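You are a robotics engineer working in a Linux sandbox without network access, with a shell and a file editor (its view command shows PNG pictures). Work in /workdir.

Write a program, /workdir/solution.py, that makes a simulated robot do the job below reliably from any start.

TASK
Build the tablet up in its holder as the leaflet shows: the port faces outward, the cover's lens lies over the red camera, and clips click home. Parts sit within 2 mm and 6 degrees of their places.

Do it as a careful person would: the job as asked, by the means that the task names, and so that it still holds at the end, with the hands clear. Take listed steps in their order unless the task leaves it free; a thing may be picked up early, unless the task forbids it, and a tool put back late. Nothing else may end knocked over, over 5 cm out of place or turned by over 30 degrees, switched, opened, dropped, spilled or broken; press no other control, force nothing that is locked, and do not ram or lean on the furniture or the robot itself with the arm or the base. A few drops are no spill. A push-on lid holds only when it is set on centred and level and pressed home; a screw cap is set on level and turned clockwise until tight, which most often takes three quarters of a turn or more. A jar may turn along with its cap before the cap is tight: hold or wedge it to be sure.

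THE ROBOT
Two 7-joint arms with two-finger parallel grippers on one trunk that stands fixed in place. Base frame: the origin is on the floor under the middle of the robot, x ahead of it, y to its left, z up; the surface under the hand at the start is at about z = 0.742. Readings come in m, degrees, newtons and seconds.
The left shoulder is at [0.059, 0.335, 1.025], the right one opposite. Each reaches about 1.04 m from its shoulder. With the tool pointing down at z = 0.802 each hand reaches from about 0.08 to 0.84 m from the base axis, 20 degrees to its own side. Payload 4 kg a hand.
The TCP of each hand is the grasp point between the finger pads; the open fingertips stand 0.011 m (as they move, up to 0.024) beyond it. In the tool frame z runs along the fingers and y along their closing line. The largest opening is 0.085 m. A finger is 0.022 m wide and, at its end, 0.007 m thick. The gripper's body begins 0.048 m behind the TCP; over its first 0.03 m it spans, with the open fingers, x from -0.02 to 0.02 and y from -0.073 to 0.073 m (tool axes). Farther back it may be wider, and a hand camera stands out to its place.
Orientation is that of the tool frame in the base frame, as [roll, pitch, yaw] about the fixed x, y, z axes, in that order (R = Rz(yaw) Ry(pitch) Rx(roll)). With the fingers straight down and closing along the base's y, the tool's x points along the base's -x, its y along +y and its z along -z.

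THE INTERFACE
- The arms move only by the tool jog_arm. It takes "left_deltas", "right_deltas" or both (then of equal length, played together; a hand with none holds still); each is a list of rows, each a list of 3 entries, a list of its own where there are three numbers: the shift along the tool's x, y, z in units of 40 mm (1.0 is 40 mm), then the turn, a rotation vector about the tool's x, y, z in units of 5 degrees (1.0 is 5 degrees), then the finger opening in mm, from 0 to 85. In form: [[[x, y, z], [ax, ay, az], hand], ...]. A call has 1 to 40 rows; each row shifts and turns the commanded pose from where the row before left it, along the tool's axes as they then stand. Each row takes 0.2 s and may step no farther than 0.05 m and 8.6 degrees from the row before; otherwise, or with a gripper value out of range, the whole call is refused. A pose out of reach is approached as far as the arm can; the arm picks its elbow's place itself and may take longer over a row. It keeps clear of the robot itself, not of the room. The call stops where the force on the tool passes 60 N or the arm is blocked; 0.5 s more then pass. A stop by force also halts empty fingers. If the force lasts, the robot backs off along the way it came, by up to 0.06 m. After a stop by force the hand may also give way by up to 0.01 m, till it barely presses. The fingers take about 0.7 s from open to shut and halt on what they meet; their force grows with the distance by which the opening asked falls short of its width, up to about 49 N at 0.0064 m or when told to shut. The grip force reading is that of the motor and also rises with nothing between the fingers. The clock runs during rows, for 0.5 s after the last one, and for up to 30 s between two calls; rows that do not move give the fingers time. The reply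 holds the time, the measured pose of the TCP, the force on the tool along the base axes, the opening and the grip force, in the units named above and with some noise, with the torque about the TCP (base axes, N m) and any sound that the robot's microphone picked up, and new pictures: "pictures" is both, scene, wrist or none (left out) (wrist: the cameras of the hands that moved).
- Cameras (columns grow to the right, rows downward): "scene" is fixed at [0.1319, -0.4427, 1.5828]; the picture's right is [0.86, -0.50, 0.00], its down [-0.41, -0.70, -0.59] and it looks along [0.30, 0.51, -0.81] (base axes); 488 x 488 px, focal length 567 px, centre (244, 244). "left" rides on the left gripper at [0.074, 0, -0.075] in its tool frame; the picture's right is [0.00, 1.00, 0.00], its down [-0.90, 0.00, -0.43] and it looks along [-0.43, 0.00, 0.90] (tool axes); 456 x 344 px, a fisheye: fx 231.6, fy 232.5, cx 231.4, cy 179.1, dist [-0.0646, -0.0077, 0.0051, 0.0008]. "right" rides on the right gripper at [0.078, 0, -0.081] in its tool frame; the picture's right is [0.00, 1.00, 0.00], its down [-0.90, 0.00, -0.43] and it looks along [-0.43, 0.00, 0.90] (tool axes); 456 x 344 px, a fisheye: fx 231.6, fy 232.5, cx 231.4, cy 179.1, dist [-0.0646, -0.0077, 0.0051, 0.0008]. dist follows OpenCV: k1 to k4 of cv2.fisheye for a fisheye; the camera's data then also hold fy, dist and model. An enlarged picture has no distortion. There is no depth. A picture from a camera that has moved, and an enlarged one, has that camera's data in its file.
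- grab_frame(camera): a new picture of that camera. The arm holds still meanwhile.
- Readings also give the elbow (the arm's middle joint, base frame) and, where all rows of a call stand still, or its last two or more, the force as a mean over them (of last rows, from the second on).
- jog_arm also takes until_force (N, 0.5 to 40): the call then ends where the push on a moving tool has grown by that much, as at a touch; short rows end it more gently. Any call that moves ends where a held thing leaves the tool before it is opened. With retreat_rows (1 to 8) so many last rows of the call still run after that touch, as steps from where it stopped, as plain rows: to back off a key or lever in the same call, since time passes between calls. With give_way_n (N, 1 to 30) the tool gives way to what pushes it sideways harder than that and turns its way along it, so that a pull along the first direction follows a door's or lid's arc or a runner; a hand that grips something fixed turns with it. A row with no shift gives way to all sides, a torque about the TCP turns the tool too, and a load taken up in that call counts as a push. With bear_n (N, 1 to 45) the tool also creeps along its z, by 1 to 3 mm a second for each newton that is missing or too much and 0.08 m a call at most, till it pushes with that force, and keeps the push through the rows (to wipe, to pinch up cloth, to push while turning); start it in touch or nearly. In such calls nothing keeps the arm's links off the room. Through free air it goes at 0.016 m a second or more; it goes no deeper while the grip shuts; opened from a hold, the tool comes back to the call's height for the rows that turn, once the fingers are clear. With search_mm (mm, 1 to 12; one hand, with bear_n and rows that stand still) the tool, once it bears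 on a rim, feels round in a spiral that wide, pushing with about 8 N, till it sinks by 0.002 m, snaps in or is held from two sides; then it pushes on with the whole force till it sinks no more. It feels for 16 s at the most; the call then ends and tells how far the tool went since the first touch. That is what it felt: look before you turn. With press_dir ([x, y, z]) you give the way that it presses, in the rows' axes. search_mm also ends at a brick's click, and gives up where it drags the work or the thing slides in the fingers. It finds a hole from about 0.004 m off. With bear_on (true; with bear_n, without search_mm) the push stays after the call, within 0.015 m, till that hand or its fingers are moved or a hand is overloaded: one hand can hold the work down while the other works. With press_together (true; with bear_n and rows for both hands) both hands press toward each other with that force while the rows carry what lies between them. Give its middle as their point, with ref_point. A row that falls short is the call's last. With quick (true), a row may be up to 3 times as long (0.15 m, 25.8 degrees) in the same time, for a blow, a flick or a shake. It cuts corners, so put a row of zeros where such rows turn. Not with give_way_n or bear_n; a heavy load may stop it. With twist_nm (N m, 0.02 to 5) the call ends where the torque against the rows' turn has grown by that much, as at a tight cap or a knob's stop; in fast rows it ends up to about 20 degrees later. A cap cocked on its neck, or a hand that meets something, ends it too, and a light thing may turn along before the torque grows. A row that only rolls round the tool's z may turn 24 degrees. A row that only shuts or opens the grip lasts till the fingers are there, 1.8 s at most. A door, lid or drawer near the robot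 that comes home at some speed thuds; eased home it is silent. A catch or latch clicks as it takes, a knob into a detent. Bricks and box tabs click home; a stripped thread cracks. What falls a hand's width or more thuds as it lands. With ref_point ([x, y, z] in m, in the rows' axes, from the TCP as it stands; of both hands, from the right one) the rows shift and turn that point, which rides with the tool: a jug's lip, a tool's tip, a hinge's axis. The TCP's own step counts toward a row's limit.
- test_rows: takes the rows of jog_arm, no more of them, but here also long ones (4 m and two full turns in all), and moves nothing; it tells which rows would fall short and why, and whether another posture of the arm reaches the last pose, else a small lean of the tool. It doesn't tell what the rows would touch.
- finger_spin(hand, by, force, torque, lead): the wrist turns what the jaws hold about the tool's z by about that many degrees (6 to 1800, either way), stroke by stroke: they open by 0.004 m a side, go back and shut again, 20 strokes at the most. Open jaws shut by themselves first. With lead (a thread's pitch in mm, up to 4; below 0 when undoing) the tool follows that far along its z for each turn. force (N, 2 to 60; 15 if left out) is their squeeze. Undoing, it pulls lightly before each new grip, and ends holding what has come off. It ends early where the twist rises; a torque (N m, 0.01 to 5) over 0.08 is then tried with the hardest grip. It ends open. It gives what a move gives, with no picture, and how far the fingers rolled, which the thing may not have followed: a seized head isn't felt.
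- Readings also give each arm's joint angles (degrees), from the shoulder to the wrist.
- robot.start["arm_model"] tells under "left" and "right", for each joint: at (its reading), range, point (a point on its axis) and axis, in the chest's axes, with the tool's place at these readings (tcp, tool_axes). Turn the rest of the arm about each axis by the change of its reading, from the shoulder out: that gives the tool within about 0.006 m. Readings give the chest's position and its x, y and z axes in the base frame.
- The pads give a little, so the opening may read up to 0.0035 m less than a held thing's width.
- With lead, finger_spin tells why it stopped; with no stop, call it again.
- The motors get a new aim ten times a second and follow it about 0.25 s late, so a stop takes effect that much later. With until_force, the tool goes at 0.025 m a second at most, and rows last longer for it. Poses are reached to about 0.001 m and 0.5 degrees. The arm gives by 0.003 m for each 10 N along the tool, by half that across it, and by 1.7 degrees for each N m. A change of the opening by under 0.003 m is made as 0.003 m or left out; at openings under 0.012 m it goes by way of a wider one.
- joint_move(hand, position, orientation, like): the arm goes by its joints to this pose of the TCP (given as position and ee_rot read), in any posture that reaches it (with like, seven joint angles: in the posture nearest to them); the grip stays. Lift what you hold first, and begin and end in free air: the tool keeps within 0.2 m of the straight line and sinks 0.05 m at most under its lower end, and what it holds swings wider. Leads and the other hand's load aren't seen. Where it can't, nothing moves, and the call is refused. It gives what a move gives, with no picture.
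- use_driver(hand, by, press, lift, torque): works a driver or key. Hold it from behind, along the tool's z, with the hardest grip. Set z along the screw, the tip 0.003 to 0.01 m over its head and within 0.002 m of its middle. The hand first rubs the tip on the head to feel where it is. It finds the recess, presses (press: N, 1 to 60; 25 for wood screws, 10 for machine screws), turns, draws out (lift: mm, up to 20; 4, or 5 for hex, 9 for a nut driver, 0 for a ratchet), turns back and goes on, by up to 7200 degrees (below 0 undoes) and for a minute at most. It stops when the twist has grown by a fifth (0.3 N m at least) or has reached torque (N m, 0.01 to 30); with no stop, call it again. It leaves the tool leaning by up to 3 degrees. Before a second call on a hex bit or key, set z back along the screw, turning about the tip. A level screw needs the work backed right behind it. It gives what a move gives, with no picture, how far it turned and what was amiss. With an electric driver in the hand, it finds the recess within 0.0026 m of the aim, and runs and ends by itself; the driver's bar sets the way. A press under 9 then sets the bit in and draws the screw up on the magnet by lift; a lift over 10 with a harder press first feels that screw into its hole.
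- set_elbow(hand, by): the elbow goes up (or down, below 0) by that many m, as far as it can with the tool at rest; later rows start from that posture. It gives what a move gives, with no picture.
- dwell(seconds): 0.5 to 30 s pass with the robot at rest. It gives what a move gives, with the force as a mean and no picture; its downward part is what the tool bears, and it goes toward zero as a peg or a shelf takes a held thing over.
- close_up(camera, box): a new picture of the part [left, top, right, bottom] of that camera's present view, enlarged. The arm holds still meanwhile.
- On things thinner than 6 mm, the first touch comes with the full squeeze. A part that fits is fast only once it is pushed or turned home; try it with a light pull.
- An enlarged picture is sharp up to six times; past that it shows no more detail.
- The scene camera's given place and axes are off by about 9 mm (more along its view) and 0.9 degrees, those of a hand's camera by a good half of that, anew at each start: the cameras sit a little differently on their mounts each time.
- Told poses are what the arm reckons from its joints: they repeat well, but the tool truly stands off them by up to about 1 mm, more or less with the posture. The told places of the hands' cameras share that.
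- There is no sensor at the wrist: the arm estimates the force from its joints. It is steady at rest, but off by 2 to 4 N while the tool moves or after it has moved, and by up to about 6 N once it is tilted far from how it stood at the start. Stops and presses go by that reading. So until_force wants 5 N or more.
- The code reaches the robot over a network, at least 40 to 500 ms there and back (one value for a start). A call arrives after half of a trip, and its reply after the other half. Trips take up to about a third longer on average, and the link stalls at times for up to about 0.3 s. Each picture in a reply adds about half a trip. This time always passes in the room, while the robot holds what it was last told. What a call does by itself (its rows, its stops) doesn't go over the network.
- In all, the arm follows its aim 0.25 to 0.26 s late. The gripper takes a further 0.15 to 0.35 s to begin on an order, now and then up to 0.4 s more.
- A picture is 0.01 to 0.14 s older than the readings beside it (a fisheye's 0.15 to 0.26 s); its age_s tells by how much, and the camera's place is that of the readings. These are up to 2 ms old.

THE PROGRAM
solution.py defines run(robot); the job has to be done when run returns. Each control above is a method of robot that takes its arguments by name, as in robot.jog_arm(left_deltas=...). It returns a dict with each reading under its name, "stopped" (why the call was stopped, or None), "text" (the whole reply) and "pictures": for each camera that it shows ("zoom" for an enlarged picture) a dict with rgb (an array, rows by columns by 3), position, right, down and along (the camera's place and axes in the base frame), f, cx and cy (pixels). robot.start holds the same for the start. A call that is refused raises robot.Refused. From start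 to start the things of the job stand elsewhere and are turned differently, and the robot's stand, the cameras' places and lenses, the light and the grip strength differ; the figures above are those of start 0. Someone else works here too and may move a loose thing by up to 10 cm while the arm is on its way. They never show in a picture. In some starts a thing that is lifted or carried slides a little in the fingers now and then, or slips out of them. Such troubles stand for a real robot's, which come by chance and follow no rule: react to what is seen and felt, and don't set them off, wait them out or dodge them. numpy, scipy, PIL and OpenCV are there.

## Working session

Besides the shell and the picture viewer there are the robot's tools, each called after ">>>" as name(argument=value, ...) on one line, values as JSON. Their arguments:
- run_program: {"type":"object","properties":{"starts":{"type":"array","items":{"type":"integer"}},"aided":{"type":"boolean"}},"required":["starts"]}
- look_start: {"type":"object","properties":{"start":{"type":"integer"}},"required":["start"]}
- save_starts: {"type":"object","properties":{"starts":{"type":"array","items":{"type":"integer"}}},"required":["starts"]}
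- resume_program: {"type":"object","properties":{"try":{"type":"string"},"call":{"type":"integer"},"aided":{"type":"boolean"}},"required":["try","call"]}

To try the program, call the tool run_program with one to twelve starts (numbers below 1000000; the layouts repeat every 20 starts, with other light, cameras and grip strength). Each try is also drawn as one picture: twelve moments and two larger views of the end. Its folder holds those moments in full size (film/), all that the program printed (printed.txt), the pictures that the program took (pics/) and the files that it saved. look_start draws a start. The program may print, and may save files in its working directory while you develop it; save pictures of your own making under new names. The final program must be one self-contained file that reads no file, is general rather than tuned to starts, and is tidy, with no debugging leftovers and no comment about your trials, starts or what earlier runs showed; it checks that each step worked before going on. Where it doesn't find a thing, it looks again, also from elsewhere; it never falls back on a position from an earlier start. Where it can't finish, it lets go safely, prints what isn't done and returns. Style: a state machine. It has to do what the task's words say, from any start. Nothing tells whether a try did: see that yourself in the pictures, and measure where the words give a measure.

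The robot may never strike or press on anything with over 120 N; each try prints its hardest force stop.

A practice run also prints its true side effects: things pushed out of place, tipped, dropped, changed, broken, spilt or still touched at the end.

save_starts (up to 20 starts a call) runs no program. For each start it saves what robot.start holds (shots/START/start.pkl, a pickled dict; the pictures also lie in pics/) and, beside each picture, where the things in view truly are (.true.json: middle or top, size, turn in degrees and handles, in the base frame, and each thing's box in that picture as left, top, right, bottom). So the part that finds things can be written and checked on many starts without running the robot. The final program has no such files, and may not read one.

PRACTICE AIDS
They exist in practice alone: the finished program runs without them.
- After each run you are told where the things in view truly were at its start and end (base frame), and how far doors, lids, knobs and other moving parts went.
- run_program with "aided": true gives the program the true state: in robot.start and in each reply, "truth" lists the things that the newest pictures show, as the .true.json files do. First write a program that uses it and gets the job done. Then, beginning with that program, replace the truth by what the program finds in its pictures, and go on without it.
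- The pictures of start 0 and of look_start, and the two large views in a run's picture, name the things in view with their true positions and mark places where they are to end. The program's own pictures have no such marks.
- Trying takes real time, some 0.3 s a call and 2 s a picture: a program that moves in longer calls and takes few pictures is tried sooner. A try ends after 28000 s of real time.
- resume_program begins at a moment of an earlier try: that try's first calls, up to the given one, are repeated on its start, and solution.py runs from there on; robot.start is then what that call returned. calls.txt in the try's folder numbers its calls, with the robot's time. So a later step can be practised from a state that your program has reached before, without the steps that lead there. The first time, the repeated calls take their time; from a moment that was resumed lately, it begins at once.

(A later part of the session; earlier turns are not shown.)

```bash
cd /workdir; cat src/g_job.py | head -c 29000
```

```text
# ------------------------------------------------------------------- the job

SURVEY_TILES = [[(365, 100), (615, 100), (615, 300), (365, 300)],
                [(340, 30), (590, 70), (640, 230), (590, 400), (340, 400), (340, 220)]]
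HOVER = 26.0              # over a grip, for the last look
HARDEST_PUSH = 51.0       # N
GIVE = 0.3                # of the arm, mm for each N
SLACK = 2.0               # a dragging finger goes so far before the part follows
SWINGS = [(60, -30), (25, -25)]      # the hand's pitches that roll a part from its back to its side, and on
CREDIT = {0: 2.0, 1: 0.75, 2: 1.0}   # by the rolls that a lie needs: plain blocks match more easily
MAX_FAILED_GRIPS = 2      # at one place; then the part is moved
MAX_SETBACKS = 14         # for each part
MAX_SURVEYS = 3           # for each part


class State(Enum):
    SET_UP = auto()
    CHOOSE = auto()
    SURVEY = auto()
    FIND = auto()
    RUMMAGE = auto()
    APPROACH = auto()
    PICK = auto()
    CARRY = auto()
    SEAT = auto()
    SET_ASIDE = auto()
    ROLL = auto()
    NUDGE = auto()
    SHOVE = auto()
    CHECK = auto()
    PRESS = auto()
    INSPECT = auto()
    RECOVER = auto()
    RELOCATE = auto()
    FINISH = auto()
    DONE = auto()


class Job:
    """The state machine: each state is the method of that name, which returns the next state."""

    def __init__(self, robot):
        self.arms = [Arm(robot, 'left'), Arm(robot, 'right')]
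        self.bench, self.views, self.known_leads = Bench(), [], {}
        self.done, self.built = [], assembly([])
        self.shaken, self.inspections = [], 0      # `shaken` are parts that have left their places again
        self.begin(PARTS[0])

    def begin(self, part):
        self.part = part                        # or a stand-in for it
        self.lies = [part, *stand_ins(part)]
        self.at, self.picture = None, None      # where the part was last seen, and in what
        self.lost_at = None                     # where it slipped out of the fingers
        self.grip, self.held = None, None       # `held` is the part's frame in the hand's
        self.leads, self.glances, self.failed_grips, self.slides = [], [], [], []
        self.blanks = []                        # places that looked like the part but proved to be empty
        self.setbacks, self.surveys, self.detours = 0, 0, 0
        self.aim_off = np.zeros(2)              # makes up for a near miss, along the base's axes
        self.sunk, self.pressed, self.cramped, self.tablet_lost = False, False, False, False
        self.listen()

    def step(self, state):
        return getattr(self, state.name.lower())()

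    def after_setback(self, state, reason):
        print(f'{self.part.name}, {state.name.lower()}: {reason}')
        self.setbacks += 1
        self.cramped = isinstance(reason, Shortfall)
        if state is State.FINISH:
            return State.DONE
        if self.setbacks > MAX_SETBACKS + 2:
            return State.FINISH
        return State.RECOVER if self.views else State.SET_UP

    # What the states share.

    @property
    def mat_level(self):
        return self.arm.tablet[2, 3] - FLOOR_RISE

    @property
    def scene(self):
        return [(self.built, self.arm.tablet)]

    @property
    def clicked(self):
        return any(arm.clicked for arm in self.arms)

    def listen(self):
        """Forgets the clicks that were heard so far."""
        for arm in self.arms:
            arm.clicked = False

    def use(self, arm):
        """Gets the other arm out of the way."""
        for other in self.arms:
            if other is not arm:
                other.park()
        self.arm = arm
        return arm

    def arm_nearest(self, at):
        return min(self.arms, key=lambda arm: apart(at, pose(*arm.shoulder)))

    def middle(self, at):
        model = self.part.model
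        return apply(at, (0, 0, (model.box.bottom + model.face) / 2))

    def resting(self, at):
        """That frame, level and let down on to the mat or the tablet."""
        under = highest(self.scene, apply(at, self.part.model.footprint(0, 4)))
        return pose(*at[:2, 3], np.median(np.maximum(under, self.mat_level)), yaw_of(at))

    def best_grip(self, at, arms):
        def cost(grip):
            points, lowness = grip.footprint()
            clutter = self.bench.clutter(points, lowness) if self.part.lowest < 0 else 0
            return (grip.cost + 6 * clutter + 0.2 * (grip.arm is not self.arm) + 3 * self.detours * (not grip.direct)
                    + sum(5 * failed.covers(points) * lowness.mean() - min(grip.bite, 3) for failed in self.failed_grips))

        return min(possible_grips(self.part, at, arms, self.built, bool(self.failed_grips)), key=cost, default=None)

    def on_tablet(self, at):
        return highest(self.scene, at[None, :3, 3])[0] > self.mat_level

    def ruled_out(self, at):
        """Whether what looks like the part there is its twin or a print, or has proved to be nothing."""
        tablet, original = self.arm.tablet, self.lies[0].model
        taken = [part for part in (PARTS if self.part.rolls else self.done) if part.model is original]
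        return (any(apart(at, tablet @ part.slot) < (9 if self.part.rolls else 5) for part in taken)
                or at[0, 3] > tablet[0, 3] + LEAFLET_FOOT
                or any(apart(at, blank) < 4 + original.radius / 3 for blank in self.blanks))

    def matches(self, views, finer=1.0):
        """Places in these pictures that look like the part, the likeliest first; the tablet's own edges don't count."""
        model, slot, found = self.part.model, self.arm.tablet @ self.part.slot, []
        for picture, middle, half in views:
            for score, at in scan(picture, model, middle, half, count=15, finer=finer):
                if apart(at, slot) > 9:
                    score *= unexplained(picture, model, at, self.scene)[model.points[:, 2] > 0].mean()
                if score > 0.07 and not self.ruled_out(at):
                    found.append((score, at))
        return [at for _, at in sorted(found, key=lambda f: -f[0])]

    def gather_leads(self, views):
        """The distinct matches in these pictures; the tablet counts once the part has been lost."""
        leads, lost = [], self.at is not None or self.surveys > 0
        for at in self.matches([(picture, middle, half + self.part.model.radius / 2) for picture, middle, half in views]):
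            if all(apart(at, other) > 8 for other in leads) and (lost or not self.on_tablet(at)):
                leads.append(at)
        return [self.resting(at) for at in leads]

    def examine(self, lead, yaw, leniency=0.0):
        """Looks down on a place; tells whether the part is there, and notes just where."""
        model, arm = self.part.model, self.arm
        half, middle = model.radius + 16, self.middle(lead)
        view = arm.overlook(middle, max(165, 2.1 * half), yaw)
        if view is None:
            return False
        arm.travel(view, CRUISE, opening=85)
        self.picture = picture = arm.look(middle, half)
        self.bench.note(picture, middle, half)
        levels = [along_ray(picture, lead, rise)[:3, 3] for rise in ((0, 6) if model.radius > 30 else (0,))]
        guesses = self.matches([(picture, level, half) for level in levels], finer=1.5)
        return any(self.confirm(picture, guess, leniency) for guess in guesses[:2])

    def confirm(self, picture, guess, leniency):
        """Tells whether a match in the picture is the part; the poorer the match, the better its edges have to fit."""
        part, model = self.part, self.part.model
        score, at = pinpoint(picture, model, guess, (-3, 0, 3) if model.radius > 30 else (0,))
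        rivals = (CREDIT[lie.rolls] * scan(picture, lie.model, at[:3, 3], model.radius + 4, finer=1.5)[0][0]
                  for lie in self.lies if lie is not part)
        plain = len(model.solids) == 1
        if score < (0.22 if plain else 0.14) or self.ruled_out(at) or CREDIT[part.rolls] * score < max(rivals, default=0):
            return False
        sure = score > (0.55 if plain else 0.22)
        seen, support = fit_freely([picture], model, at, self.scene)
        if support < (part.proof - leniency if sure else 0.72):
            if plain and not sure and highest(self.scene, apply(at, model.footprint(4, 4))).max() < self.mat_level:
                return False
            seen, support = fit_perched(picture, model, at, self.scene, self.mat_level)
            if support < (0.65 if score > 0.55 else 0.8):
                return False
        at_home = sure and apart(seen, self.arm.tablet @ part.slot) < 6
        if not at_home and novelty(picture, model, seen, self.scene) < (0.3 if plain else 0.14):
            self.blanks.append(at)
            return False
        if model is SHIELD and is_hollow(picture, model, seen):
            self.part = self.lies[1]
        self.at = seen
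        self.failed_grips = [grip for grip in self.failed_grips if apart(grip.source, seen) < 15]
        return True

    def follow(self, lead):
        """Examines a lead with the arm that would take the part from there."""
        grip = self.best_grip(lead, self.arms)
        arm = self.use(grip.arm if grip else self.arm_nearest(lead))
        return self.examine(lead, yaw_of(grip.hand) if grip else 45 * arm.sign, leniency=0.04 * self.surveys)

    def glance_at(self, at):
        """Takes a wide view round a place."""
        middle, half = at[:3, 3], 110 + self.part.model.radius
        view = self.arm.overlook(middle, 300, yaw_of(self.arm.at))
        if view is not None:
            self.arm.travel(view, CRUISE)
            self.glances.append((self.arm.look(middle, half), middle, half))

    def tablet_in(self, picture, others):
        """The tablet's frame as that picture has it, so that the camera's errors cancel."""
        at, support = fit([picture], self.built, self.arm.tablet, (1, 1, 0.1, 0.05, 0.05, 0.2), others)
        self.tablet_lost = support < 0.3
        return self.arm.tablet if self.tablet_lost else at

    def socket_in(self, picture, tablet, others):
        """The part's place in that picture; one on a loose host goes by the host."""
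        host = next((part for part in self.done if part.model is self.part.host), None)
        if host is not None:
            rest = assembly([part for part in self.done if part is not host])
            at, support = fit([picture], host.model, tablet @ host.slot, (0.8, 0.8, 0.1, 0.05, 0.05, 0.4),
                              [(rest, tablet), *others])
            if support > 0.5:
                tablet = at @ inverse(host.slot)
        return tablet @ self.part.slot

    def follow_tablet(self, seen, share):
        """Moves both arms' notion of the tablet by that share towards where it was seen."""
        shift = inverse(self.arm.tablet) @ seen
        for arm in self.arms:
            arm.tablet = arm.tablet @ pose(*(share * shift[:2, 3]), 0, share * yaw_of(shift))

    def in_place(self, part, at, tablet):
        error = inverse(tablet @ part.slot) @ at
        return apart(error, pose()) < 1.6 and (part.model is MOTOR or abs(wrap(yaw_of(error), part.model.period)) < 4.5)

    def seated(self):
        """Whether the last look from above showed the part in its place."""
        if self.part.rolls or apart(self.at, self.arm.tablet @ self.part.slot) > 5:
            return False
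        tablet = self.tablet_in(self.picture, [(self.part.model, self.at)])
        self.follow_tablet(tablet, 0.4)
        return self.in_place(self.part, self.at, tablet)

    def carry_height(self):
        """The height of the TCP that takes the held part just over everything, and higher off the mat."""
        tablet = self.arm.tablet
        clear = max(self.mat_level + COVER.height + 8, tablet[2, 3] + self.built.height + 8)
        if abs(self.arm.at[1, 3] - tablet[1, 3]) > 330:
            clear += 25
        lowest = apply(self.arm.at @ self.held, self.part.model.corners)[:, 2].min()
        return self.arm.at[2, 3] + clear - lowest

    def still_held(self):
        if not self.arm.holds(self.grip.width):
            raise Setback('it slipped out of the fingers')

    def let_go(self, height=0.0):
        """Opens the fingers, with the TCP at least that high, and lifts them off."""
        arm = self.arm
        if arm.at[2, 3] < height - 0.3:
            arm.move(lifted(arm.aim, height - arm.aim[2, 3]))
        self.at, self.held = arm.at @ self.held, None
        arm.move(lifted(arm.aim, arm.at[2, 3] - arm.aim[2, 3]), opening=release(self.grip.width), rest=4)
        arm.rise(arm.at[2, 3] + 30, 10)

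    def accept(self):
        self.done.append(self.part)
        self.built = assembly(self.done)
        return State.CHOOSE

    def touch(self, point, yaw, leeway=7.0):
        """Lets shut fingers, square to yaw, down on to a point; gives how far above it they rest, or None."""
        for arm in sorted(self.arms, key=lambda a: a is not self.arm):
            poses = [pose(*point[:2], point[2] + tip_depth(0), yaw + turn) for turn in range(0, 360, 90)]
            top = min(filter(arm.reaches, poses), key=lambda at: abs(arm.wind(at) - arm.wind(arm.at)), default=None)
            if top is not None:
                self.use(arm).travel(lifted(top, leeway), top[2, 3] + leeway + 18, opening=0)
                felt = arm.feel(lifted(top, -6))
                return None if felt is None else felt - top[2, 3]
        raise Setback('no arm reaches it')

    def crowding(self, points, level):
        """How much there is at these points that rises over that level."""
        return np.mean(highest(self.scene, points) > level + 0.5) + self.bench.clutter(points)

    def open_ground(self, step, hindrance=lambda way: 0):
        """A direction in which the part can slide into the open and that was not tried yet, and where it ends."""
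        model, at = self.part.model, self.at
        underside, around = apply(at, model.footprint(-0.5, 2)), model.footprint(13, 2)
        places = []
        for angle in range(0, 360, step):
            way = apply(pose(yaw=yaw_of(at) + angle), (1, 0, 0))
            cost = hindrance(way) + sum(max(0.0, way @ tried) ** 2 for origin, tried in self.slides if apart(origin, at) < 8)
            for distance in range(4, 57, 4):
                shift = pose(*(distance * way))
                if headroom(self.scene, shift, underside) > max(1.0, headroom(self.scene, np.eye(4), underside)):
                    break
                place = self.resting(shift @ at)
                crowded = self.crowding(apply(place, around), place[2, 3])
                snagged = sum(grip.covers(apply(shift, underside)) for grip in self.failed_grips)
                back = sum(apart(origin, place) < 12 for origin, _ in self.slides)
                if self.arm_nearest(place).exposure(lifted(place, 30)) < 10:
                    places.append((cost + crowded + snagged + back + 0.002 * distance, way, shift @ levelled(at)))
        if not places:
            raise Setback('it is hemmed in')
        _, way, goal = min(places, key=lambda place: place[0])
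        self.slides.append((at, way))
        return way, goal

    def way_to_free(self):
        """How a part that cannot be gripped is moved: flat on the mat it is mostly shoved, otherwise mostly nudged."""
        on_mat = apply(self.at, self.part.model.corners)[:, 2].min() < self.mat_level + 2.5
        flat, for_a_change = tilt_of(self.at) < 8, len(self.slides) % 3 == 2
        return State.SHOVE if on_mat and flat != for_a_change else State.NUDGE

    def seek_at(self, at):
        """Ends a detour that has left the part there."""
        self.at, self.failed_grips, self.pressed = at, [], False
        self.leads.insert(0, self.resting(at))
        self.detours += 1
        return State.FIND if self.setbacks + self.detours <= MAX_SETBACKS else State.FINISH

    # The states.

    def set_up(self):
        guess = None
        self.arm.park()
        for arm in self.arms:
            self.use(arm)
            calibrate(arm, spot_tablet(arm) if guess is None else guess)
            guess = arm.tablet
        self.take_views(SURVEY_TILES[0], 8)
        return State.CHOOSE

    def take_views(self, tiles, yaw):
        views = []
        for arm in sorted(self.arms, key=lambda a: a is not self.arm):
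            self.use(arm)
            for x, y in tiles:
                middle = np.array([x, y * arm.sign, self.mat_level])
                arm.travel(arm.nearest(arm.viewpoint(middle, 310, yaw * arm.sign, 8)), CRUISE, opening=85)
                views.append((arm.look(middle, 140), middle, 150))
                self.bench.note(*views[-1])
        self.views, self.known_leads = views, {}

    def choose(self):
        todo = [part for part in PARTS if part not in self.done]
        if not todo:
            return State.FINISH
        if todo[0].model is COVER and self.part is not todo[0] and self.inspections < 3:
            return State.INSPECT
        self.begin(todo[0])
        if self.part in self.shaken:
            self.at = self.arm.tablet @ self.part.slot
            self.leads = [self.at]
            return State.FIND
        if self.part.model not in self.known_leads:
            self.known_leads[self.part.model] = self.gather_leads(self.views)[:3]
        self.leads = self.known_leads[self.part.model]
        return State.FIND

    def survey(self):
        """Looks over the whole table again, each time from other places."""
        self.surveys += 1
        if self.surveys == MAX_SURVEYS:
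            self.blanks = []
        if self.surveys > MAX_SURVEYS:
            print(f'{self.part.name}: not found')
            return State.FINISH
        self.take_views(SURVEY_TILES[self.surveys % 2], 8 + 25 * self.surveys)
        self.leads = self.known_leads[self.part.model] = self.gather_leads(self.views)[:5]
        return State.FIND

    def find(self):
        """Follows the leads; where the first one fails, it looks round it before going on."""
        self.part, self.glances = self.lies[0], []
        while self.leads:
            lead = self.leads.pop(0)
            if self.follow(lead):
                return State.PRESS if not self.pressed and self.seated() else State.APPROACH
            if not self.glances:
                self.glance_at(lead if self.lost_at is None else self.resting(self.lost_at))
                self.leads[:0] = self.gather_leads(self.glances)[:2]
        return State.RUMMAGE if self.surveys or self.at is not None else State.SURVEY

    def rummage(self):
        """Looks whether the part has tumbled on to another face, first of all near where it was lost."""
        last_seen = [self.resting(at) for at in (self.lost_at, self.at) if at is not None][:1]
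        for self.part in self.lies[1:]:
            leads = self.gather_leads(self.views if self.surveys else self.glances)
            near = [lead for lead in leads if last_seen and apart(lead, last_seen[0]) < 90]
            if any(map(self.follow, near[:2] + last_seen + leads[:self.surveys])):
                return State.APPROACH
        self.part = self.lies[0]
        return State.SURVEY

    def approach(self):
        """Hovers over the grip; the view from there, with the one from above, gives height and tilt."""
        model, pictures = self.part.model, [self.picture]
        for _ in range(3):
            grip = self.best_grip(self.at, self.arms)
            if grip is None or len(self.failed_grips) > MAX_FAILED_GRIPS:
                return self.way_to_free()
            if self.grip and len(pictures) > 1 and grip.arm is self.arm and self.arm.miss(raised(grip.hand, HOVER)) < 12:
                break
            self.grip, arm = grip, self.use(grip.arm)
            arm.travel(raised(grip.hand, HOVER), CRUISE - 30, opening=grip.width + SPREAD)
            pictures[1:] = [arm.look(self.middle(self.at), model.radius + 8)]
            rays = [unit(picture.eye - self.at[:3, 3]) for picture in pictures]
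            alike = rays[0] @ rays[1] > np.cos(np.radians(18)) and model.radius < 30
            at, support = fit_freely(pictures[1:] if alike else pictures, model, self.at, self.scene)
            corners = apply(at, model.corners)[:, 2]
            if support < self.part.proof - 0.2 or corners.min() < self.mat_level - 4.5:
                self.failed_grips.append(grip)
                raise Setback('it is not seen there from close by')
            self.at = at if np.ptp(corners) > 2.2 + model.radius / 40 else levelled(at)
        self.grip = grip
        return State.PICK

    def pick(self):
        """Feels for the ground beside the part, closes at the planned height and lifts."""
        grip, arm = self.grip, self.use(self.grip.arm)
        self.failed_grips.append(grip)
        hand, source = grip.hand, grip.source
        if arm.miss(raised(hand, HOVER)) > 1.5:
            arm.travel(raised(hand, HOVER), CRUISE - 30, opening=grip.width + SPREAD)
        if arm.move(raised(hand, HOVER - 2), raised(hand, grip.bite + 4), step=5, until_force=8):
            raise Setback('a finger met something on the way down')
        shorter = tip_depth(grip.width) - tip_depth(grip.width + SPREAD)
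        felt = arm.feel(raised(hand, -(grip.room + shorter + 6 if grip.room < 4.5 else 0)))
        if felt is not None:
            error = felt + shorter + grip.room - hand[2, 3]
            on_ground = apply(arm.at, pads(arm.width, arm.width))[:, 2].min() < self.mat_level + 0.8
            if error < (1.8 if on_ground else 1.2):
                hand, source = lifted(hand, error), lifted(source, error)
            elif error - grip.room < grip.bite - 0.5:
                hand = lifted(hand, max(0.0, error - grip.room + 0.3))
            else:
                raise Setback('a finger met something beside it')
        if self.part.thin and grip.room < 0.5:
            arm.move(lifted(hand, -1.5))
        else:
            arm.sink(hand)
        arm.move(opening=grip.width - (2 if self.part.thin else 5), rest=5)
        self.held = inverse(arm.at) @ source
        if not arm.holds(grip.width):
            self.failed_grips += [grip] * (MAX_FAILED_GRIPS if arm.squeeze < 6 and self.on_tablet(source) else 0)
            self.let_go()
            raise Setback('the fingers did not close on it')
        arm.rise(self.carry_height(), 8)
        self.still_held()
        self.failed_grips.pop()
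        self.pressed, self.blanks, self.lost_at = False, [], None
        self.listen()
        self.bench.vacate(self.part.model, source)
        return State.CARRY if grip.direct else State.SET_ASIDE

    def carry(self):
        arm = self.arm
        hover = arm.tablet @ lifted(self.part.slot, 12) @ inverse(self.held)
        arm.travel(hover, self.carry_height())
        self.still_held()
        return State.SEAT

    def sight_held(self):
        """Measures how the part lies in the fingers, and gives its place from the same picture."""
        arm, model = self.arm, self.part.model
        picture = arm.look(self.middle(arm.at @ self.held), model.radius + 22)
        expected = picture.hand @ self.held
        at, support = fit([picture], model, expected, (1.5, 1.5, model.radius / 60, 0.7, 0.7, 2), self.scene)
        if support < 0.65:
            shift = pinpoint(picture, model, levelled(expected))[1] @ inverse(levelled(expected))
            slid, better = fit_freely([picture], model, shift @ expected, self.scene)
            if better > support + 0.15:
                at, support = slid, better
        if support < self.part.proof - 0.2:
            raise Setback('it does not lie right in the fingers')
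        self.held = inverse(picture.hand) @ at
        return self.socket_in(picture, self.tablet_in(picture, [(model, at)]), [(model, at)])

    def seat(self):
        """Lines the part up with its place and lowers it till it rests, or till the fingers do."""
        arm, part = self.arm, self.part
        for attempt in range(3):
            goal = pose(*self.aim_off) @ self.sight_held() @ inverse(self.held)
            clear, near = (clearance_needed(part, self.built, self.held, self.grip.width, margin) + 0.5
                           for margin in (0.3, 2.0))
            rests = max(clear, part.clip)
            if rests > max(part.drop, part.clip) + 2.5 or not arm.reaches(goal):
                raise Setback('it cannot be set in as it is held')
            arm.move(lifted(goal, 9), lifted(goal, max(rests + 3, 7.5 * (part.model is BOARD))), step=3, rest=1)
            lowest = lifted(goal, clear if clear > part.clip + 1.5 else -6)
            if arm.feel(lowest) is None and arm.holds(self.grip.width):
                arm.sink(lifted(lowest, 0.3))
            self.still_held()
            gap = arm.at[2, 3] - goal[2, 3]
            on_fingers = abs(gap - near) < 1 and near < part.clip + 2.8 and part.clip
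            if self.clicked or on_fingers or gap < rests + (0.9 if attempt < 2 else 4):
                self.sunk = self.clicked or gap < 1.1 and not part.clip
                self.let_go(0.0 if self.clicked else goal[2, 3] + (near if on_fingers else clear))
                return State.CHECK
            arm.move(lifted(goal, max(9, gap + 4)), rest=3)
        raise Setback('it did not come to rest in its place')

    def set_aside(self):
        """Puts the part down on bare mat, where it can be taken anew or be rolled over."""
        arm, part, tablet = self.arm, self.part, self.arm.tablet
        part_at, area = arm.at @ self.held, part.model.footprint(28 if part.rolls else 14, 4)
        lowest = apply(part_at, part.model.corners)[:, 2].min()
        turns = [90 * arm.sign - yaw_of(arm.at)] if part.rolls else range(0, 360, 45)
        moves = [pose(x, y, self.mat_level, turn) @ pose(*-part_at[:2, 3], -lowest)
                 for x in np.arange(310, tablet[0, 3] + 1, 15) for y in range(-240, 241, 15) for turn in turns]

        def cost(move):
            return (self.bench.clutter(apply(move @ part_at, area)) + abs(wrap(yaw_of(move))) / 30000
                    + apart(move @ part_at, pose(tablet[0, 3] - 140, tablet[1, 3] / 2)) / 4000)

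        def handy(move):
            if part.rolls:
                return all(arm.reaches(pitched(levelled(move @ arm.at), pitch)) for pitch in SWINGS[0])
            return any(g.direct for g in possible_grips(part, self.resting(move @ part_at), self.arms, self.built))

        moves = [move for move in sorted(moves, key=cost) if arm.reaches(move @ arm.at)]
        goal = next(filter(handy, moves[:24]), moves[0]) @ arm.at
        arm.travel(lifted(goal, 8), self.carry_height())
        self.still_held()
        arm.feel(lifted(goal, -8))
        self.let_go()
        return State.ROLL if part.rolls else self.seek_at(self.at)

    def roll(self):
        """Brings a tumbled part back on to its feet: the hand takes it leaning one way and swings to the other."""
        arm, width, height = self.arm, self.grip.width, self.part.top
        spot = pose(*self.at[:2, 3], self.mat_level, yaw_of(arm.at))
        across = np.ptp(apply(inverse(spot) @ self.at, self.part.model.corners)[:, 0])
        inset = 7.5 if self.lies[0].model is MOTOR else 9      # the pads have to reach the middle of a disc
        for start, end in SWINGS[-self.part.rolls:]:
            edge = spot @ pose(-across / 2)
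            hand = on_corners(edge @ pose(inset, 0, 0.6), start, width)
            down = pose(*(spot[:3, 0] * (across + height) / 2)) @ pitched(edge, end - start) @ inverse(edge) @ hand
            arm.travel(lifted(hand, height + 12), 0, opening=width + SPREAD)
            arm.move(hand, step=4, rest=1)
            arm.move(opening=width - 5, rest=5)
            if not arm.holds(width):
                raise Setback('the fingers did not close on it')
            arm.move(lifted(hand, 20), lifted(down, 20), lifted(down, FINGER_HALF - inset), step=5, rest=2)
            arm.move(opening=width + SPREAD, rest=4)
            arm.rise(arm.at[2, 3] + across + 12, 10)
            across, height = height, across
        return self.seek_at(spot)

    def nudge(self):
        """Slides a part that cannot be gripped by its top: into its place, or into the open."""
        part, start = self.part, levelled(self.at)
        error = inverse(start) @ self.arm.tablet @ part.slot
        turn = wrap(yaw_of(error), part.model.period)
        if apart(error, pose()) < 6 and abs(turn) < 10 and self.detours % 3 < 2 and not part.rolls:
            goal = start @ pose(*error[:2, 3] * (1 + SLACK / (apart(error, pose()) + 0.1)), 0, turn)
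        else:
            _, goal = self.open_ground(30)
        proud, arm = self.touch(apply(self.at, (0, 0, part.top)), yaw_of(start), leeway=16), self.arm
        if proud is None or proud < -0.75 * part.top or headroom(self.scene, arm.at, pads(0, 0)) > -0.8:
            self.blanks.append(self.at)
            self.failed_grips = []
            raise Setback(
```

```bash
cd /workdir; cat src/g_job.py | tail -c +28900
```

```text
            self.blanks.append(self.at)
            self.failed_grips = []
            raise Setback('it is not felt where it was seen')
        arm.move(goal @ inverse(start) @ arm.aim, step=1.5, rest=3, bear_n=8)
        arm.rise(arm.at[2, 3] + 30, 10)
        self.bench.vacate(part.model, start)
        return self.seek_at(goal)

    def shove(self):
        """Pushes a part that cannot be gripped into the open, from a side where the shut fingers find room."""
        start, fingerprint = levelled(self.at), lattice(*[np.linspace(-12, 12, 13)] * 2).reshape(-1, 3)
        corners = apply(self.at, self.part.model.corners)

        def stands(way):
            """Spots behind the part, each with its cost and with how far the part's near end rises over it."""
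            rear = corners[(corners @ way).argmin()]
            behind = (start[:3, 3] - rear) @ way + FINGER_HALF + 2
            for aside in (0, -7, 7):
                spot = pose(*start[:2, 3], self.mat_level, np.degrees(np.arctan2(way[1], way[0]))) @ pose(-behind, aside)
                rise = max(0.0, headroom(self.scene, spot, fingerprint))
                reach = rear[2] + self.part.rim - spot[2, 3] - rise
                clutter = 0.2 if rise else self.bench.clutter(apply(spot, fingerprint))
                yield 3 * clutter + 4 * (reach < 2.5 and rise > 0), lifted(spot, rise), reach

        way, goal = self.open_ground(90, lambda way: min(stand[0] for stand in stands(way)))
        _, spot, reach = min(stands(way), key=lambda stand: stand[0])
        proud, arm = self.touch(spot[:3, 3], yaw_of(spot), leeway=24), self.arm
        if proud is not None and proud > max(0.8, reach - 1.5):
            raise Setback('the fingers found no room beside it')
        low = lifted(arm.aim, arm.at[2, 3] - arm.aim[2, 3] + 0.8)
        arm.move(low)
        arm.move(pose(*(way * (apart(goal, start) + 4))) @ low, step=4, until_force=8)
        arm.move(pose(*(-3 * way)) @ arm.aim)
        arm.rise(arm.at[2, 3] + 30, 10)
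        self.bench.vacate(self.part.model, start)
        return self.seek_at(goal)

    def check(self):
        """Looks from above whether the part lies in its place; if not, it is taken again."""
        if not self.examine(self.arm.tablet @ self.part.slot, yaw_of(self.arm.at), leniency=0.15):
            raise Setback('it is not seen in its place')
        if not self.seated():
            miss = self.at[:2, 3] - (self.arm.tablet @ self.part.slot)[:2, 3]
            self.aim_off = (self.aim_off - miss) / 2 * (np.linalg.norm(miss) < 4)
            raise Setback('it lies off its place')
        return self.accept() if self.sunk else State.PRESS

    def press(self):
        """Feels with shut fingers that the part lies flat; a clip is pushed till it clicks."""
        part = self.part
        top, yaw = apply(self.arm.tablet @ part.slot, (0, 0, part.top)), yaw_of(self.arm.tablet)
        self.pressed = True
        proud, arm = self.touch(top, yaw), self.arm
        home = part.clip / 2 if part.clip else 0.8
        if proud is not None and (part.clip or proud > home) and proud < part.clip + 3:
            for force in (15, 30, 45) if part.clip else (10,):
                if not self.clicked:
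                    arm.move(rest=6, bear_n=force)
            if part.clip and not self.clicked:
                arm.move(lifted(arm.aim, -HARDEST_PUSH * GIVE), step=0.6, rest=3)
            if not self.clicked:
                proud = self.touch(top, yaw)
        arm.rise(arm.at[2, 3] + 35)
        if proud is None or proud < -1.5:
            self.blanks.append(self.at)
            raise Setback('it is not felt in its place')
        if not self.clicked and (proud > home or part.clip and proud < -0.9):
            raise Setback('it did not go home')
        return self.accept()

    def inspect(self):
        """Before the cover hides them, sees that all parts are still in their places."""
        self.inspections += 1
        arm = self.use(self.arm_nearest(self.arm.tablet))
        pictures = {}
        for x in (-70, 0, 70):
            middle = apply(arm.tablet, (x, 0, 0))
            arm.travel(arm.overlook(middle, 190, 45 * arm.sign), CRUISE, opening=85)
            picture = arm.look(middle, 85)
            pictures[x] = picture, self.tablet_in(picture, [])
        self.shaken = []
        for part in self.done:
            picture, tablet = pictures[min(pictures, key=lambda x: abs(x - part.place[0]))]
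            rest = assembly([other for other in self.done if other is not part])
            at, support = fit([picture], part.model, tablet @ part.slot, (1.5, 1.5, 0.1, 1, 1, 3), [(rest, tablet)])
            if support < 0.4 or not self.in_place(part, at, tablet):
                print(f'{part.name}: no longer seen in its place')
                self.shaken.append(part)
        self.done = [part for part in self.done if part not in self.shaken]
        self.built = assembly(self.done)
        self.begin(next(part for part in PARTS if part not in self.done))
        return State.CHOOSE

    def recover(self):
        """Gets the hand free and empty, and takes up the trail of the part again."""
        arm = self.arm
        if self.held is not None and not arm.holds(self.grip.width):
            self.at = self.lost_at = arm.at @ self.held
            self.held = None
        arm.rise(CRUISE - 30 if self.held is None else self.carry_height(), 8)
        if self.cramped:
            arm.park(unwind=True)
        if self.held is not None:
            return State.SET_ASIDE
        if self.at is not None:
            self.leads.insert(0, self.resting(self.at))
        if self.setbacks > MAX_SETBACKS:
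            return State.FINISH
        return State.RELOCATE if self.tablet_lost or self.setbacks % 3 == 0 else State.FIND

    def relocate(self):
        """Sees whether the tablet itself has moved."""
        self.tablet_lost = False
        arm = self.use(self.arm_nearest(self.arm.tablet))
        middle = arm.tablet[:3, 3]
        arm.travel(arm.overlook(middle, 330, 45 * arm.sign), CRUISE, opening=85)
        picture = arm.look(middle, 220)
        _, rough = Plan(picture, arm.tablet, 220, 0.5).search(self.built, range(-30, 31, 2))[0]
        at, support = fit([picture], self.built, rough, (3, 3, 0.1, 0.05, 0.05, 2), reaches=WIDE)
        if support > 0.45 and (apart(at, arm.tablet) > 1.5 or abs(yaw_of(inverse(arm.tablet) @ at)) > 1):
            self.follow_tablet(at, 1.0)
        return State.FIND

    def finish(self):
        """Lets down whatever is still held and takes the hands away."""
        arm = self.arm
        if self.held is not None:
            arm.feel(lifted(arm.aim, self.mat_level - 8 - (arm.at @ self.held)[2, 3]))
            self.let_go()
        for arm in self.arms:
            arm.park()
        return State.DONE


def run(robot):
    job, state = Job(robot), State.SET_UP
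    while state is not State.DONE:
        try:
            state = job.step(state)
        except (Setback, robot.Refused) as reason:
            state = job.after_setback(state, reason)
    missing = [part.name for part in PARTS if part not in job.done]
    print('Not done: ' + ', '.join(missing) if missing else 'The tablet is built.')
```

```bash
cd /workdir; cat src/a_geometry.py src/b_models.py
```

```text
import itertools
from dataclasses import dataclass, replace
from enum import Enum, auto

import cv2
import numpy as np
from scipy.optimize import least_squares
from scipy.spatial.transform import Rotation


# ----------------------------------------------------------------- geometry

def frame(rotation=np.eye(3), position=(0, 0, 0)):
    out = np.eye(4)
    out[:3, :3] = rotation
    out[:3, 3] = position
    return out


def pose(x=0.0, y=0.0, z=0.0, yaw=0.0):
    c, s = np.cos(np.radians(yaw)), np.sin(np.radians(yaw))
    return np.array([[c, -s, 0, x], [s, c, 0, y], [0, 0, 1, z], [0, 0, 0, 1.0]])


def twist(six):
    """The frame for a shift (mm) and a rotation vector (degrees)."""
    return frame(cv2.Rodrigues(np.radians(np.asarray(six[3:], float)))[0], six[:3])


def untwist(t):
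    return np.r_[t[:3, 3], Rotation.from_matrix(t[:3, :3]).as_rotvec(degrees=True)]


def inverse(t):
    return frame(t[:3, :3].T, -t[:3, :3].T @ t[:3, 3])


def apply(t, points):
    return np.asarray(points) @ t[:3, :3].T + t[:3, 3]


def lifted(t, by):
    return pose(z=by) @ t


def yaw_of(t):
    return np.degrees(np.arctan2(t[1, 0], t[0, 0]))


def tilt_of(t):
    return np.degrees(np.arccos(np.clip(t[2, 2], -1, 1)))


def levelled(t):
    return pose(*t[:3, 3], yaw_of(t))


def wrap(angle, period=360.0):
    return (angle + period / 2) % period - period / 2


def apart(a, b):
    """The level distance between two frames."""
    return float(np.linalg.norm(a[:2, 3] - b[:2, 3]))


def unit(vector):
    return vector / np.linalg.norm(vector)


def lattice(xs, ys, z=0.0):
    x, y = np.meshgrid(xs, ys)
    return np.stack([x, y, np.full_like(x, z, dtype=float)], -1)


class Solid:
    """An upright prism with rounded corners; with no height it is a print on what lies below.

    `trust` weighs its edges in a fit. A bevelled top rises by `ridge` over the edges that are seen.
    """

    def __init__(self, colour, x, y, w, h, bottom, top=None, radius=0.0, trust=1.0, ridge=0.0):
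        self.colour, self.trust, self.ridge = colour, trust, ridge
        self.bottom = bottom
        self.top = bottom + 0.02 if top is None else top
        self.middle, self.half = np.array([x, y], float), np.array([w, h]) / 2
        self.radius = radius
        angles = np.radians(np.arange(0, 360, 15 if radius else 90))
        self.normals = np.c_[np.cos(angles), np.sin(angles)]
        self.offsets = self.normals @ self.middle + abs(self.normals) @ (self.half - radius) + radius

    def moved(self, x, y, z):
        return Solid(self.colour, *(self.middle + (x, y)), *(2 * self.half), self.bottom + z, self.top + z,
                     self.radius, self.trust, self.ridge)

    def outline(self, step):
        """Points along the outline, sharp corners left out, and their outward normals."""
        core = self.half - self.radius
        points, normals = [], []
        for quarter in range(4):
            axis = quarter % 2
            out = np.eye(2)[axis] * (1 if quarter < 2 else -1)
            along = np.array([-out[1], out[0]])
            reach = core[1 - axis] - max(0.0, 0.7 - self.radius)
            count = int(2 * reach / step + 0.5)
            for k in range(count):
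                points.append(out * self.half[axis] + along * reach * ((2 * k + 1) / count - 1))
                normals.append(out)
            count = int(np.pi / 2 * self.radius / step + 0.5) if self.radius > 1.4 else 0
            for k in range(count):
                angle = np.pi / 2 * (k + 0.5) / count
                normals.append(out * np.cos(angle) + along * np.sin(angle))
                points.append(core * (out + along) + self.radius * normals[-1])
        return np.reshape(points, (-1, 2)) + self.middle, np.reshape(normals, (-1, 2))

    def entry(self, origins, rays):
        """How far each downward ray goes till it enters (inf if never), and if by the top."""
        upper = (self.top - origins[:, 2]) / rays[:, 2]
        lower = (self.bottom - origins[:, 2]) / rays[:, 2]
        a = origins[:, :2] + upper[:, None] * rays[:, :2]
        b = origins[:, :2] + lower[:, None] * rays[:, :2]
        near = np.flatnonzero(((np.minimum(a, b) <= self.middle + self.half)
                               & (np.maximum(a, b) >= self.middle - self.half)).all(1))
        distance, by_top = np.full(len(rays), np.inf), np.zeros(len(rays), bool)
        if len(near):
            out_a = a[near] @ self.normals.T - self.offsets
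            out_b = b[near] @ self.normals.T - self.offsets
            cut = out_a / np.where(out_a == out_b, 1e-9, out_a - out_b)
            enter = np.where(out_a > 0, np.where(out_b > 0, 2.0, cut), 0.0).max(1)
            leave = np.where((out_a <= 0) & (out_b > 0), cut, 1.0).min(1)
            depth = upper[near] + enter * (lower[near] - upper[near])
            distance[near] = np.where(enter <= leave, depth, np.inf)
            by_top[near] = enter == 0
        return distance, by_top


class Model:
    """A thing made of solids. Its origin lies under its middle; `period` is its symmetry."""

    def __init__(self, solids, period=360, face=None, step=0.8):
        self.solids, self.period = solids, period
        self.size = 2 * np.max([abs(s.middle) + s.half for s in solids], 0)
        self.height = max(s.top for s in solids)
        self.face = self.height if face is None else face
        self.radius = np.linalg.norm(self.size) / 2
        self.corners = lattice(*np.outer(self.size / 2, (-1, 1))).reshape(-1, 3)
        self.box = Solid('', 0, 0, *self.size, min(s.bottom for s in solids), self.height)
        points, normals, owners, trust = [], [], [], []
        for k, s in enumerate(solids):
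            if not s.trust:
                continue
            xy, out = s.outline(step)
            for z, weight in [(s.top, 1.0), (s.bottom, 0.5)][:2 if s.top - s.bottom > 0.3 else 1]:
                points += [(*p, z) for p in xy]
                normals += [(*n, 0.0) for n in out]
                owners += [k] * len(xy)
                trust += [weight * s.trust] * len(xy)
        self.points, self.normals = np.reshape(points, (-1, 3)), np.reshape(normals, (-1, 3))
        self.owners, self.trust = np.array(owners), np.array(trust)

    def footprint(self, margin, step):
        """Points that cover the model's underside and a margin round it."""
        reach = self.size / 2 + margin
        return lattice(*(np.linspace(-r, r, int(2 * r / step) + 2) for r in reach)).reshape(-1, 3)


def cast(scene, origins, rays):
    """Follows rays into a list of (model, frame).

    Gives the first solid on each ray, counted through the whole list (-1 for none),
    the distance to it, and whether it is met on its top.
    """
    origins = np.broadcast_to(origins, rays.shape)
    index, nearest = np.full(len(rays), -1), np.full(len(rays), np.inf)
    on_top, count = np.zeros(len(rays), bool), 0
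    for model, at in scene:
        local_origins, local_rays = apply(inverse(at), origins), rays @ at[:3, :3]
        local_rays[:, 2] = np.minimum(local_rays[:, 2], -1e-3)
        near = np.flatnonzero(model.box.entry(local_origins, local_rays)[0] < np.inf)
        local_origins, local_rays = local_origins[near], local_rays[near]
        for number, solid in enumerate(model.solids if len(near) else (), count):
            distance, by_top = solid.entry(local_origins, local_rays)
            closer = distance < nearest[near]
            hit = near[closer]
            index[hit], nearest[hit], on_top[hit] = number, distance[closer], by_top[closer]
        count += len(model.solids)
    return index, nearest, on_top


def highest(scene, points):
    """The height of the scene over each of the points (-inf where there is nothing)."""
    origins = np.c_[points[:, :2], np.full(len(points), 2000.0)]
    index, distance, _ = cast(scene, origins, np.tile([0.0, 0.0, -1.0], (len(points), 1)))
    return 2000.0 - distance + np.array([s.ridge for model, _ in scene for s in model.solids])[index]


# ------------------------------------------------------------------- the kit

COLOURS = {
    'black': (52, 51, 51), 'floor': (135, 135, 135), 'cream': (170, 165, 155),
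    'white': (192, 187, 177), 'steel': (158, 155, 152), 'gold': (180, 145, 76),
    'red': (154, 55, 51), 'purple': (89, 61, 116), 'blue': (47, 76, 133),
    'glass': (10, 14, 33), 'teal': (48, 130, 127), 'yellow': (196, 165, 51),
    'orange': (198, 112, 48), 'amber': (160, 108, 48), 'green': (52, 92, 60),
    'pale green': (107, 132, 112), 'chrome': (175, 172, 168), 'finger': (30, 30, 30),
}
METALS = {'steel': 0.9, 'gold': 0.9, 'chrome': 0.6}      # how much their brightness varies


def fence(colour, x, y, w, h, bottom, top, wall, ridge):
    """Four bars round an opening of w by h."""
    dx, dy = (w + wall) / 2, (h + wall) / 2
    bars = [(x + s * dx, y, wall, h + 2 * wall) for s in (-1, 1)] + [(x, y + s * dy, w + 2 * wall, wall) for s in (-1, 1)]
    return [Solid(colour, *bar, bottom, top, trust=0.5, ridge=ridge) for bar in bars]


def tablet_model():
    """The frame in its holder; the origin is on the frame's floor, the main board's side is +y."""
    pockets = [('black', -81, -30, 22, 36, 4.6), ('black', 81, -30, 22, 36, 4.6), ('red', -78, 42, 15, 15, 4.9),
               ('white', -83, 10, 12, 28, 2.9), ('purple', 64.5, 45, 11, 11, 4.8), ('blue', 85, 33, 18, 24, 4.9),
               ('gold', 81, 5, 13, 13, 4)]
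    solids = [Solid('cream', 0, 0, 223.5, 143.5, -12, -3, 5, trust=0.2),
              Solid('floor', 0, 0, 200, 120, -3, 0, trust=0),
              Solid('pale green', 0, 39, 108, 30, 0, radius=1.5)]
    solids += fence('black', 0, 0, 195.6, 115.6, -2.9, 2.4, 4.7, 0.6)
    for colour, x, y, w, h, inset in pockets:
        solids.append(Solid(colour, x, y, w - inset, h - inset, 0, radius=4.4 if colour == 'gold' else 0.8))
        solids += fence('black', x, y, w + 0.5, h + 0.5, 0, 1.4, 2.1, 1.0)
    for sx, sy in itertools.product((-1, 1), repeat=2):
        for x in (-33, 33):
            solids.append(Solid('black', x + sx * 25.35, -18 + sy * 33.3, 2.2, 12, 0, 1.4, trust=0.5, ridge=1.0))
            solids.append(Solid('black', x + sx * 20.3, -18 + sy * 38.3, 12, 2.2, 0, 1.4, trust=0.5, ridge=1.0))
        solids.append(Solid('black', sx * 98.5, sy * 54, 2.5, 5, 0, 6.5, trust=0))
        solids.append(Solid('black', sx * 94, sy * 58.5, 5, 2.5, 0, 6.5, trust=0))
        solids.append(Solid('cream', sx * 106.5, sy * 53.5, 6, 31, -3, 1, trust=0))
        solids.append(Solid('cream', sx * 90, sy * 66.5, 26, 6, -3, 1, trust=0))
    solids += [Solid('gold', x, 47, 3, 3, 0, 6, 1.5, trust=0) for x in (-50, 50)]
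    return Model(solids, face=0.5, step=1.5)


def camera_model(colour, side, height, lens, glass):
    return Model([Solid(colour, 0, 0, side, side, 0, height - 2.1, 1.5, ridge=0.5),
                  Solid('black', 0, 0, lens, lens, height - 1.6, height - 0.6, lens / 2),
                  Solid('glass', 0, 0, glass, glass, height - 0.1, radius=glass / 2, trust=0.2)], 90, step=0.5)


def module_model(colour, top):
    return Model([Solid(colour, 0, 0, 18.1, 13.1, 0, 4.1, 1, ridge=0.4), Solid(top, 0, 0, 10, 6, 4.6)], 180, step=0.6)


def board_model():
    solids = [Solid('green', 0, 0, 110.1, 30.2, 0, 1.9), Solid('black', 0, 3, 26.2, 13.4, 2, 3.7, trust=0.3)]
    for side, colour in ((-1, 'yellow'), (1, 'teal')):
        solids += fence(colour, side * 31.1, 5.45, 18.9, 14.1, 2, 3.4, 1.2, 0.6)
        solids.append(Solid('gold', side * 33, -11, 12, 4, 2.1, trust=0.5))
    marks = [('white', 16.5, -1.7, 7, 4.2), ('white', 16.5, -6.1, 7.6, 3.2), ('yellow', -25.5, -5.6, 12.3, 5.2),
             ('black', 1.9, -11.5, 3, 2.2)]
    return Model(solids + [Solid(*mark, 2, trust=0.5) for mark in marks], face=2, step=1.0)


def cover_model():
    solids = [Solid('orange', 0, 0, 204.8, 124.6, 0, 7.8, 7), Solid('black', 0, 0, 120, 28, 9, 20.5, 9, trust=0.5),
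              Solid('black', -78, 42, 22, 22, 9, 9.6, 4)]
    for side in (-1, 1):
        solids += [Solid('black', side * 35, y, 10, 2.4, 9, 13.7, trust=0.5) for y in (-36.3, -47.7)]
        solids.append(Solid('black', side * 56.5, -42, 2.2, 9, 9, 13, trust=0.3))
    return Model(solids, face=10, step=1.5)


def port_model():
    """The socket points along +x; the printed pads and chips are its clearest marks."""
    solids = [Solid('blue', 0, 0, 17.8, 23.75, 0, 2.5, 1.5, ridge=0.5), Solid('blue', -5.5, 0, 4.7, 22.4, 2.6, 6),
              Solid('steel', 4.1, 0, 9.4, 8.8, 2.6, 5.6, 0.8, trust=0.3)]
    marks = [('white', 4.8, -9.45, 2, 2.25), ('yellow', -1.4, 6.8, 1.15, 3.4), ('yellow', 6.5, -5.6, 1.4, 2.3),
             ('black', 3.8, 7.3, 1, 3.1), ('black', 1.1, -8.4, 2.2, 2.8)]
    return Model(solids + [Solid(*mark, 3, radius=0.4, trust=1.5) for mark in marks], face=3, step=0.5)


def pen_model():
    """Flat slices through the pen's axis and along its crest; its flanks mirror the ground, its black tips are clear."""
    solids = [Solid('chrome', 0, 0, 95.3, 7.6, 3.65, trust=0.06), Solid('chrome', 0, 0, 93.8, 4, 7, trust=0.5, ridge=0.9)]
    for side in (-1, 1):
        solids += [Solid('black', side * x, 0, 2.62, w, 3.65, trust=1.5) for x, w in ((48.95, 6.55), (51.55, 5.5), (54.15, 4.45))]
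        solids.append(Solid('black', side * 48.4, 0, 3, 4, 6.9))
    return Model(solids, 180, face=5, step=0.4)


TABLET, BOARD, PORT, COVER, PEN = tablet_model(), board_model(), port_model(), cover_model(), pen_model()
SPEAKER = Model([Solid('black', 0, 0, 22, 36, 0, 6.4, 3, ridge=0.5), Solid('steel', 0, 0, 14, 22, 6.9, radius=3.3),
                 Solid('black', 0, 0, 9, 17, 6.95, radius=3)], 180)
ANTENNA = Model([Solid('white', 0, 0, 12.2, 28.2, 0, 5.4, 2, ridge=0.5)]
                + [Solid('gold', 0, y, 7, 1.6, 5.9, trust=0.5) for y in (-9, -3, 3, 9)], 180, step=0.6)
MOTOR = Model([Solid('gold', 0, 0, 12.7, 12.7, 0, 5.5, 6.35, ridge=0.5), Solid('steel', 0, 0, 7.2, 7.2, 6, radius=3.6)],
              15, step=0.5)
LARGE_CAMERA, SMALL_CAMERA = camera_model('red', 15, 8, 11.4, 7.4), camera_model('purple', 11, 7, 8.4, 5.4)
MODEM, READER = module_model('teal', 'black'), module_model('yellow', 'steel')
SHIELD = Model([Solid('steel', 0, 0, 29.8, 16.9, 0, 4, 1, ridge=0.5)], 180)
BATTERY = Model([Solid('black', 0, 0, 48, 66, 0, 5.2, 2, ridge=0.7), Solid('amber', 0, 37.1, 48, 8.2, 0, 1.7),
                 Solid('gold', 0, 37, 12, 4, 2.1, trust=0.3), Solid('white', 0, -25.3, 44, 9, 5.9)], step=1.2)
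BRIDGE = Model([Solid('orange', 0, 0, 14.1, 17.1, 0, 3.4, 1, ridge=0.5)]
               + [Solid('steel', 0, y, 10, 4.5, 4) for y in (-5, 5)], 180, step=0.6)


@dataclass(eq=False)
class Part:
    """A step of the leaflet: what goes where, and how it is handled."""

    name: str
    model: Model
    place: tuple              # x, y and z of its underside in the tablet
    widths: tuple             # across x and across y; None where it is not gripped that way
    rim: float                # height of the gripped faces
    top: float                # height at which it is pressed
    clip: float = 0.0         # how high its clips hold it till they click
    drop: float = 0.8         # how far it may fall into its place
    lowest: float = -1.2      # the fingertips stay above this height on it
    proof: float = 0.55       # the share of its edges that has to be seen
    host: Model = None        # the loose part that bears its socket
    rolls: int = 0            # of a stand-in: the quarter turns that bring the part back on to its feet

    @property
    def slot(self):
        return pose(*self.place)

    @property
    def thin(self):
        """Whether it is too low for the flats of upright fingers."""
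        return self.rim < 3


PARTS = [
    Part('left speaker', SPEAKER, (-81, -30, 0), (22, 36), 7, 7),
    Part('right speaker', SPEAKER, (81, -30, 0), (22, 36), 7, 7),
    Part('large camera', LARGE_CAMERA, (-78, 42, 0), (15, 15), 6.4, 8),
    Part('antenna', ANTENNA, (-83, 10, 0), (12, 28), 6, 6),
    Part('small camera', SMALL_CAMERA, (64.5, 45, 0), (11, 11), 5.4, 7),
    Part('port board', PORT, (85, 33, 0), (17.5, 23), 5.7, 5.8, proof=0.5),
    Part('vibration motor', MOTOR, (81, 5, 0), (12.6, 12.6), 6, 6),
    Part('main board', BOARD, (0, 39.5, 0), (None, 30), 2, 4, drop=4.5, proof=0.5),
    Part('modem', MODEM, (31, 45, 2), (18, 13), 4.5, 4.8, clip=1.5, host=BOARD),
    Part('card reader', READER, (-31, 45, 2), (18, 13), 4.5, 4.8, clip=1.5, host=BOARD),
    Part('shield can', SHIELD, (0, 42.5, 2), (30, 17), 4.5, 4.6, clip=1.5, host=BOARD),
    Part('left battery', BATTERY, (-33, -22, 0), (48, 66), 6, 6),
    Part('right battery', BATTERY, (33, -22, 0), (48, 66), 6, 6),
    Part('left bridge', BRIDGE, (-33, 21.5, 2.4), (14, 17), 4, 4.3, clip=1.5),
    Part('right bridge', BRIDGE, (33, 21.5, 2.4), (14, 17), 4, 4.3, clip=1.5),
    Part('cover', COVER, (0, 0, 3), (None, 28), 22, 22, clip=0.9, lowest=11.5),
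    Part('pen', PEN, (0, -42, 12.2), (None, 7.6), 4.6, 7.6, clip=1.5, proof=0.5),
]


def stand_ins(part):
    """The plain blocks that a small part looks like when it has tumbled on to its back, its side or its end."""
    if part.model.radius > 30:
        return []
    body, (width, length) = part.model.solids[0], part.widths
    back = Model([Solid(body.colour, 0, 0, width, length, 0, part.top - 0.5, body.radius, ridge=0.5)],
                 min(180, part.model.period), step=0.6)
    lies = [replace(part, model=back, rim=part.top, rolls=2)]
    for height, span in sorted({(width, length), (length, width)}):
        upended = Model([Solid(body.colour, 0, 0, part.rim, span, height - 0.5, radius=0.5, ridge=0.5)], 180, step=0.6)
        lies.append(replace(part, model=upended, widths=(None, span), rim=height, top=height, rolls=1))
    return lies


def assembly(parts):
    """The tablet with these parts in their places."""
    return Model(TABLET.solids + [s.moved(*p.place) for p in parts for s in p.model.solids], face=0.5, step=1.2)
```

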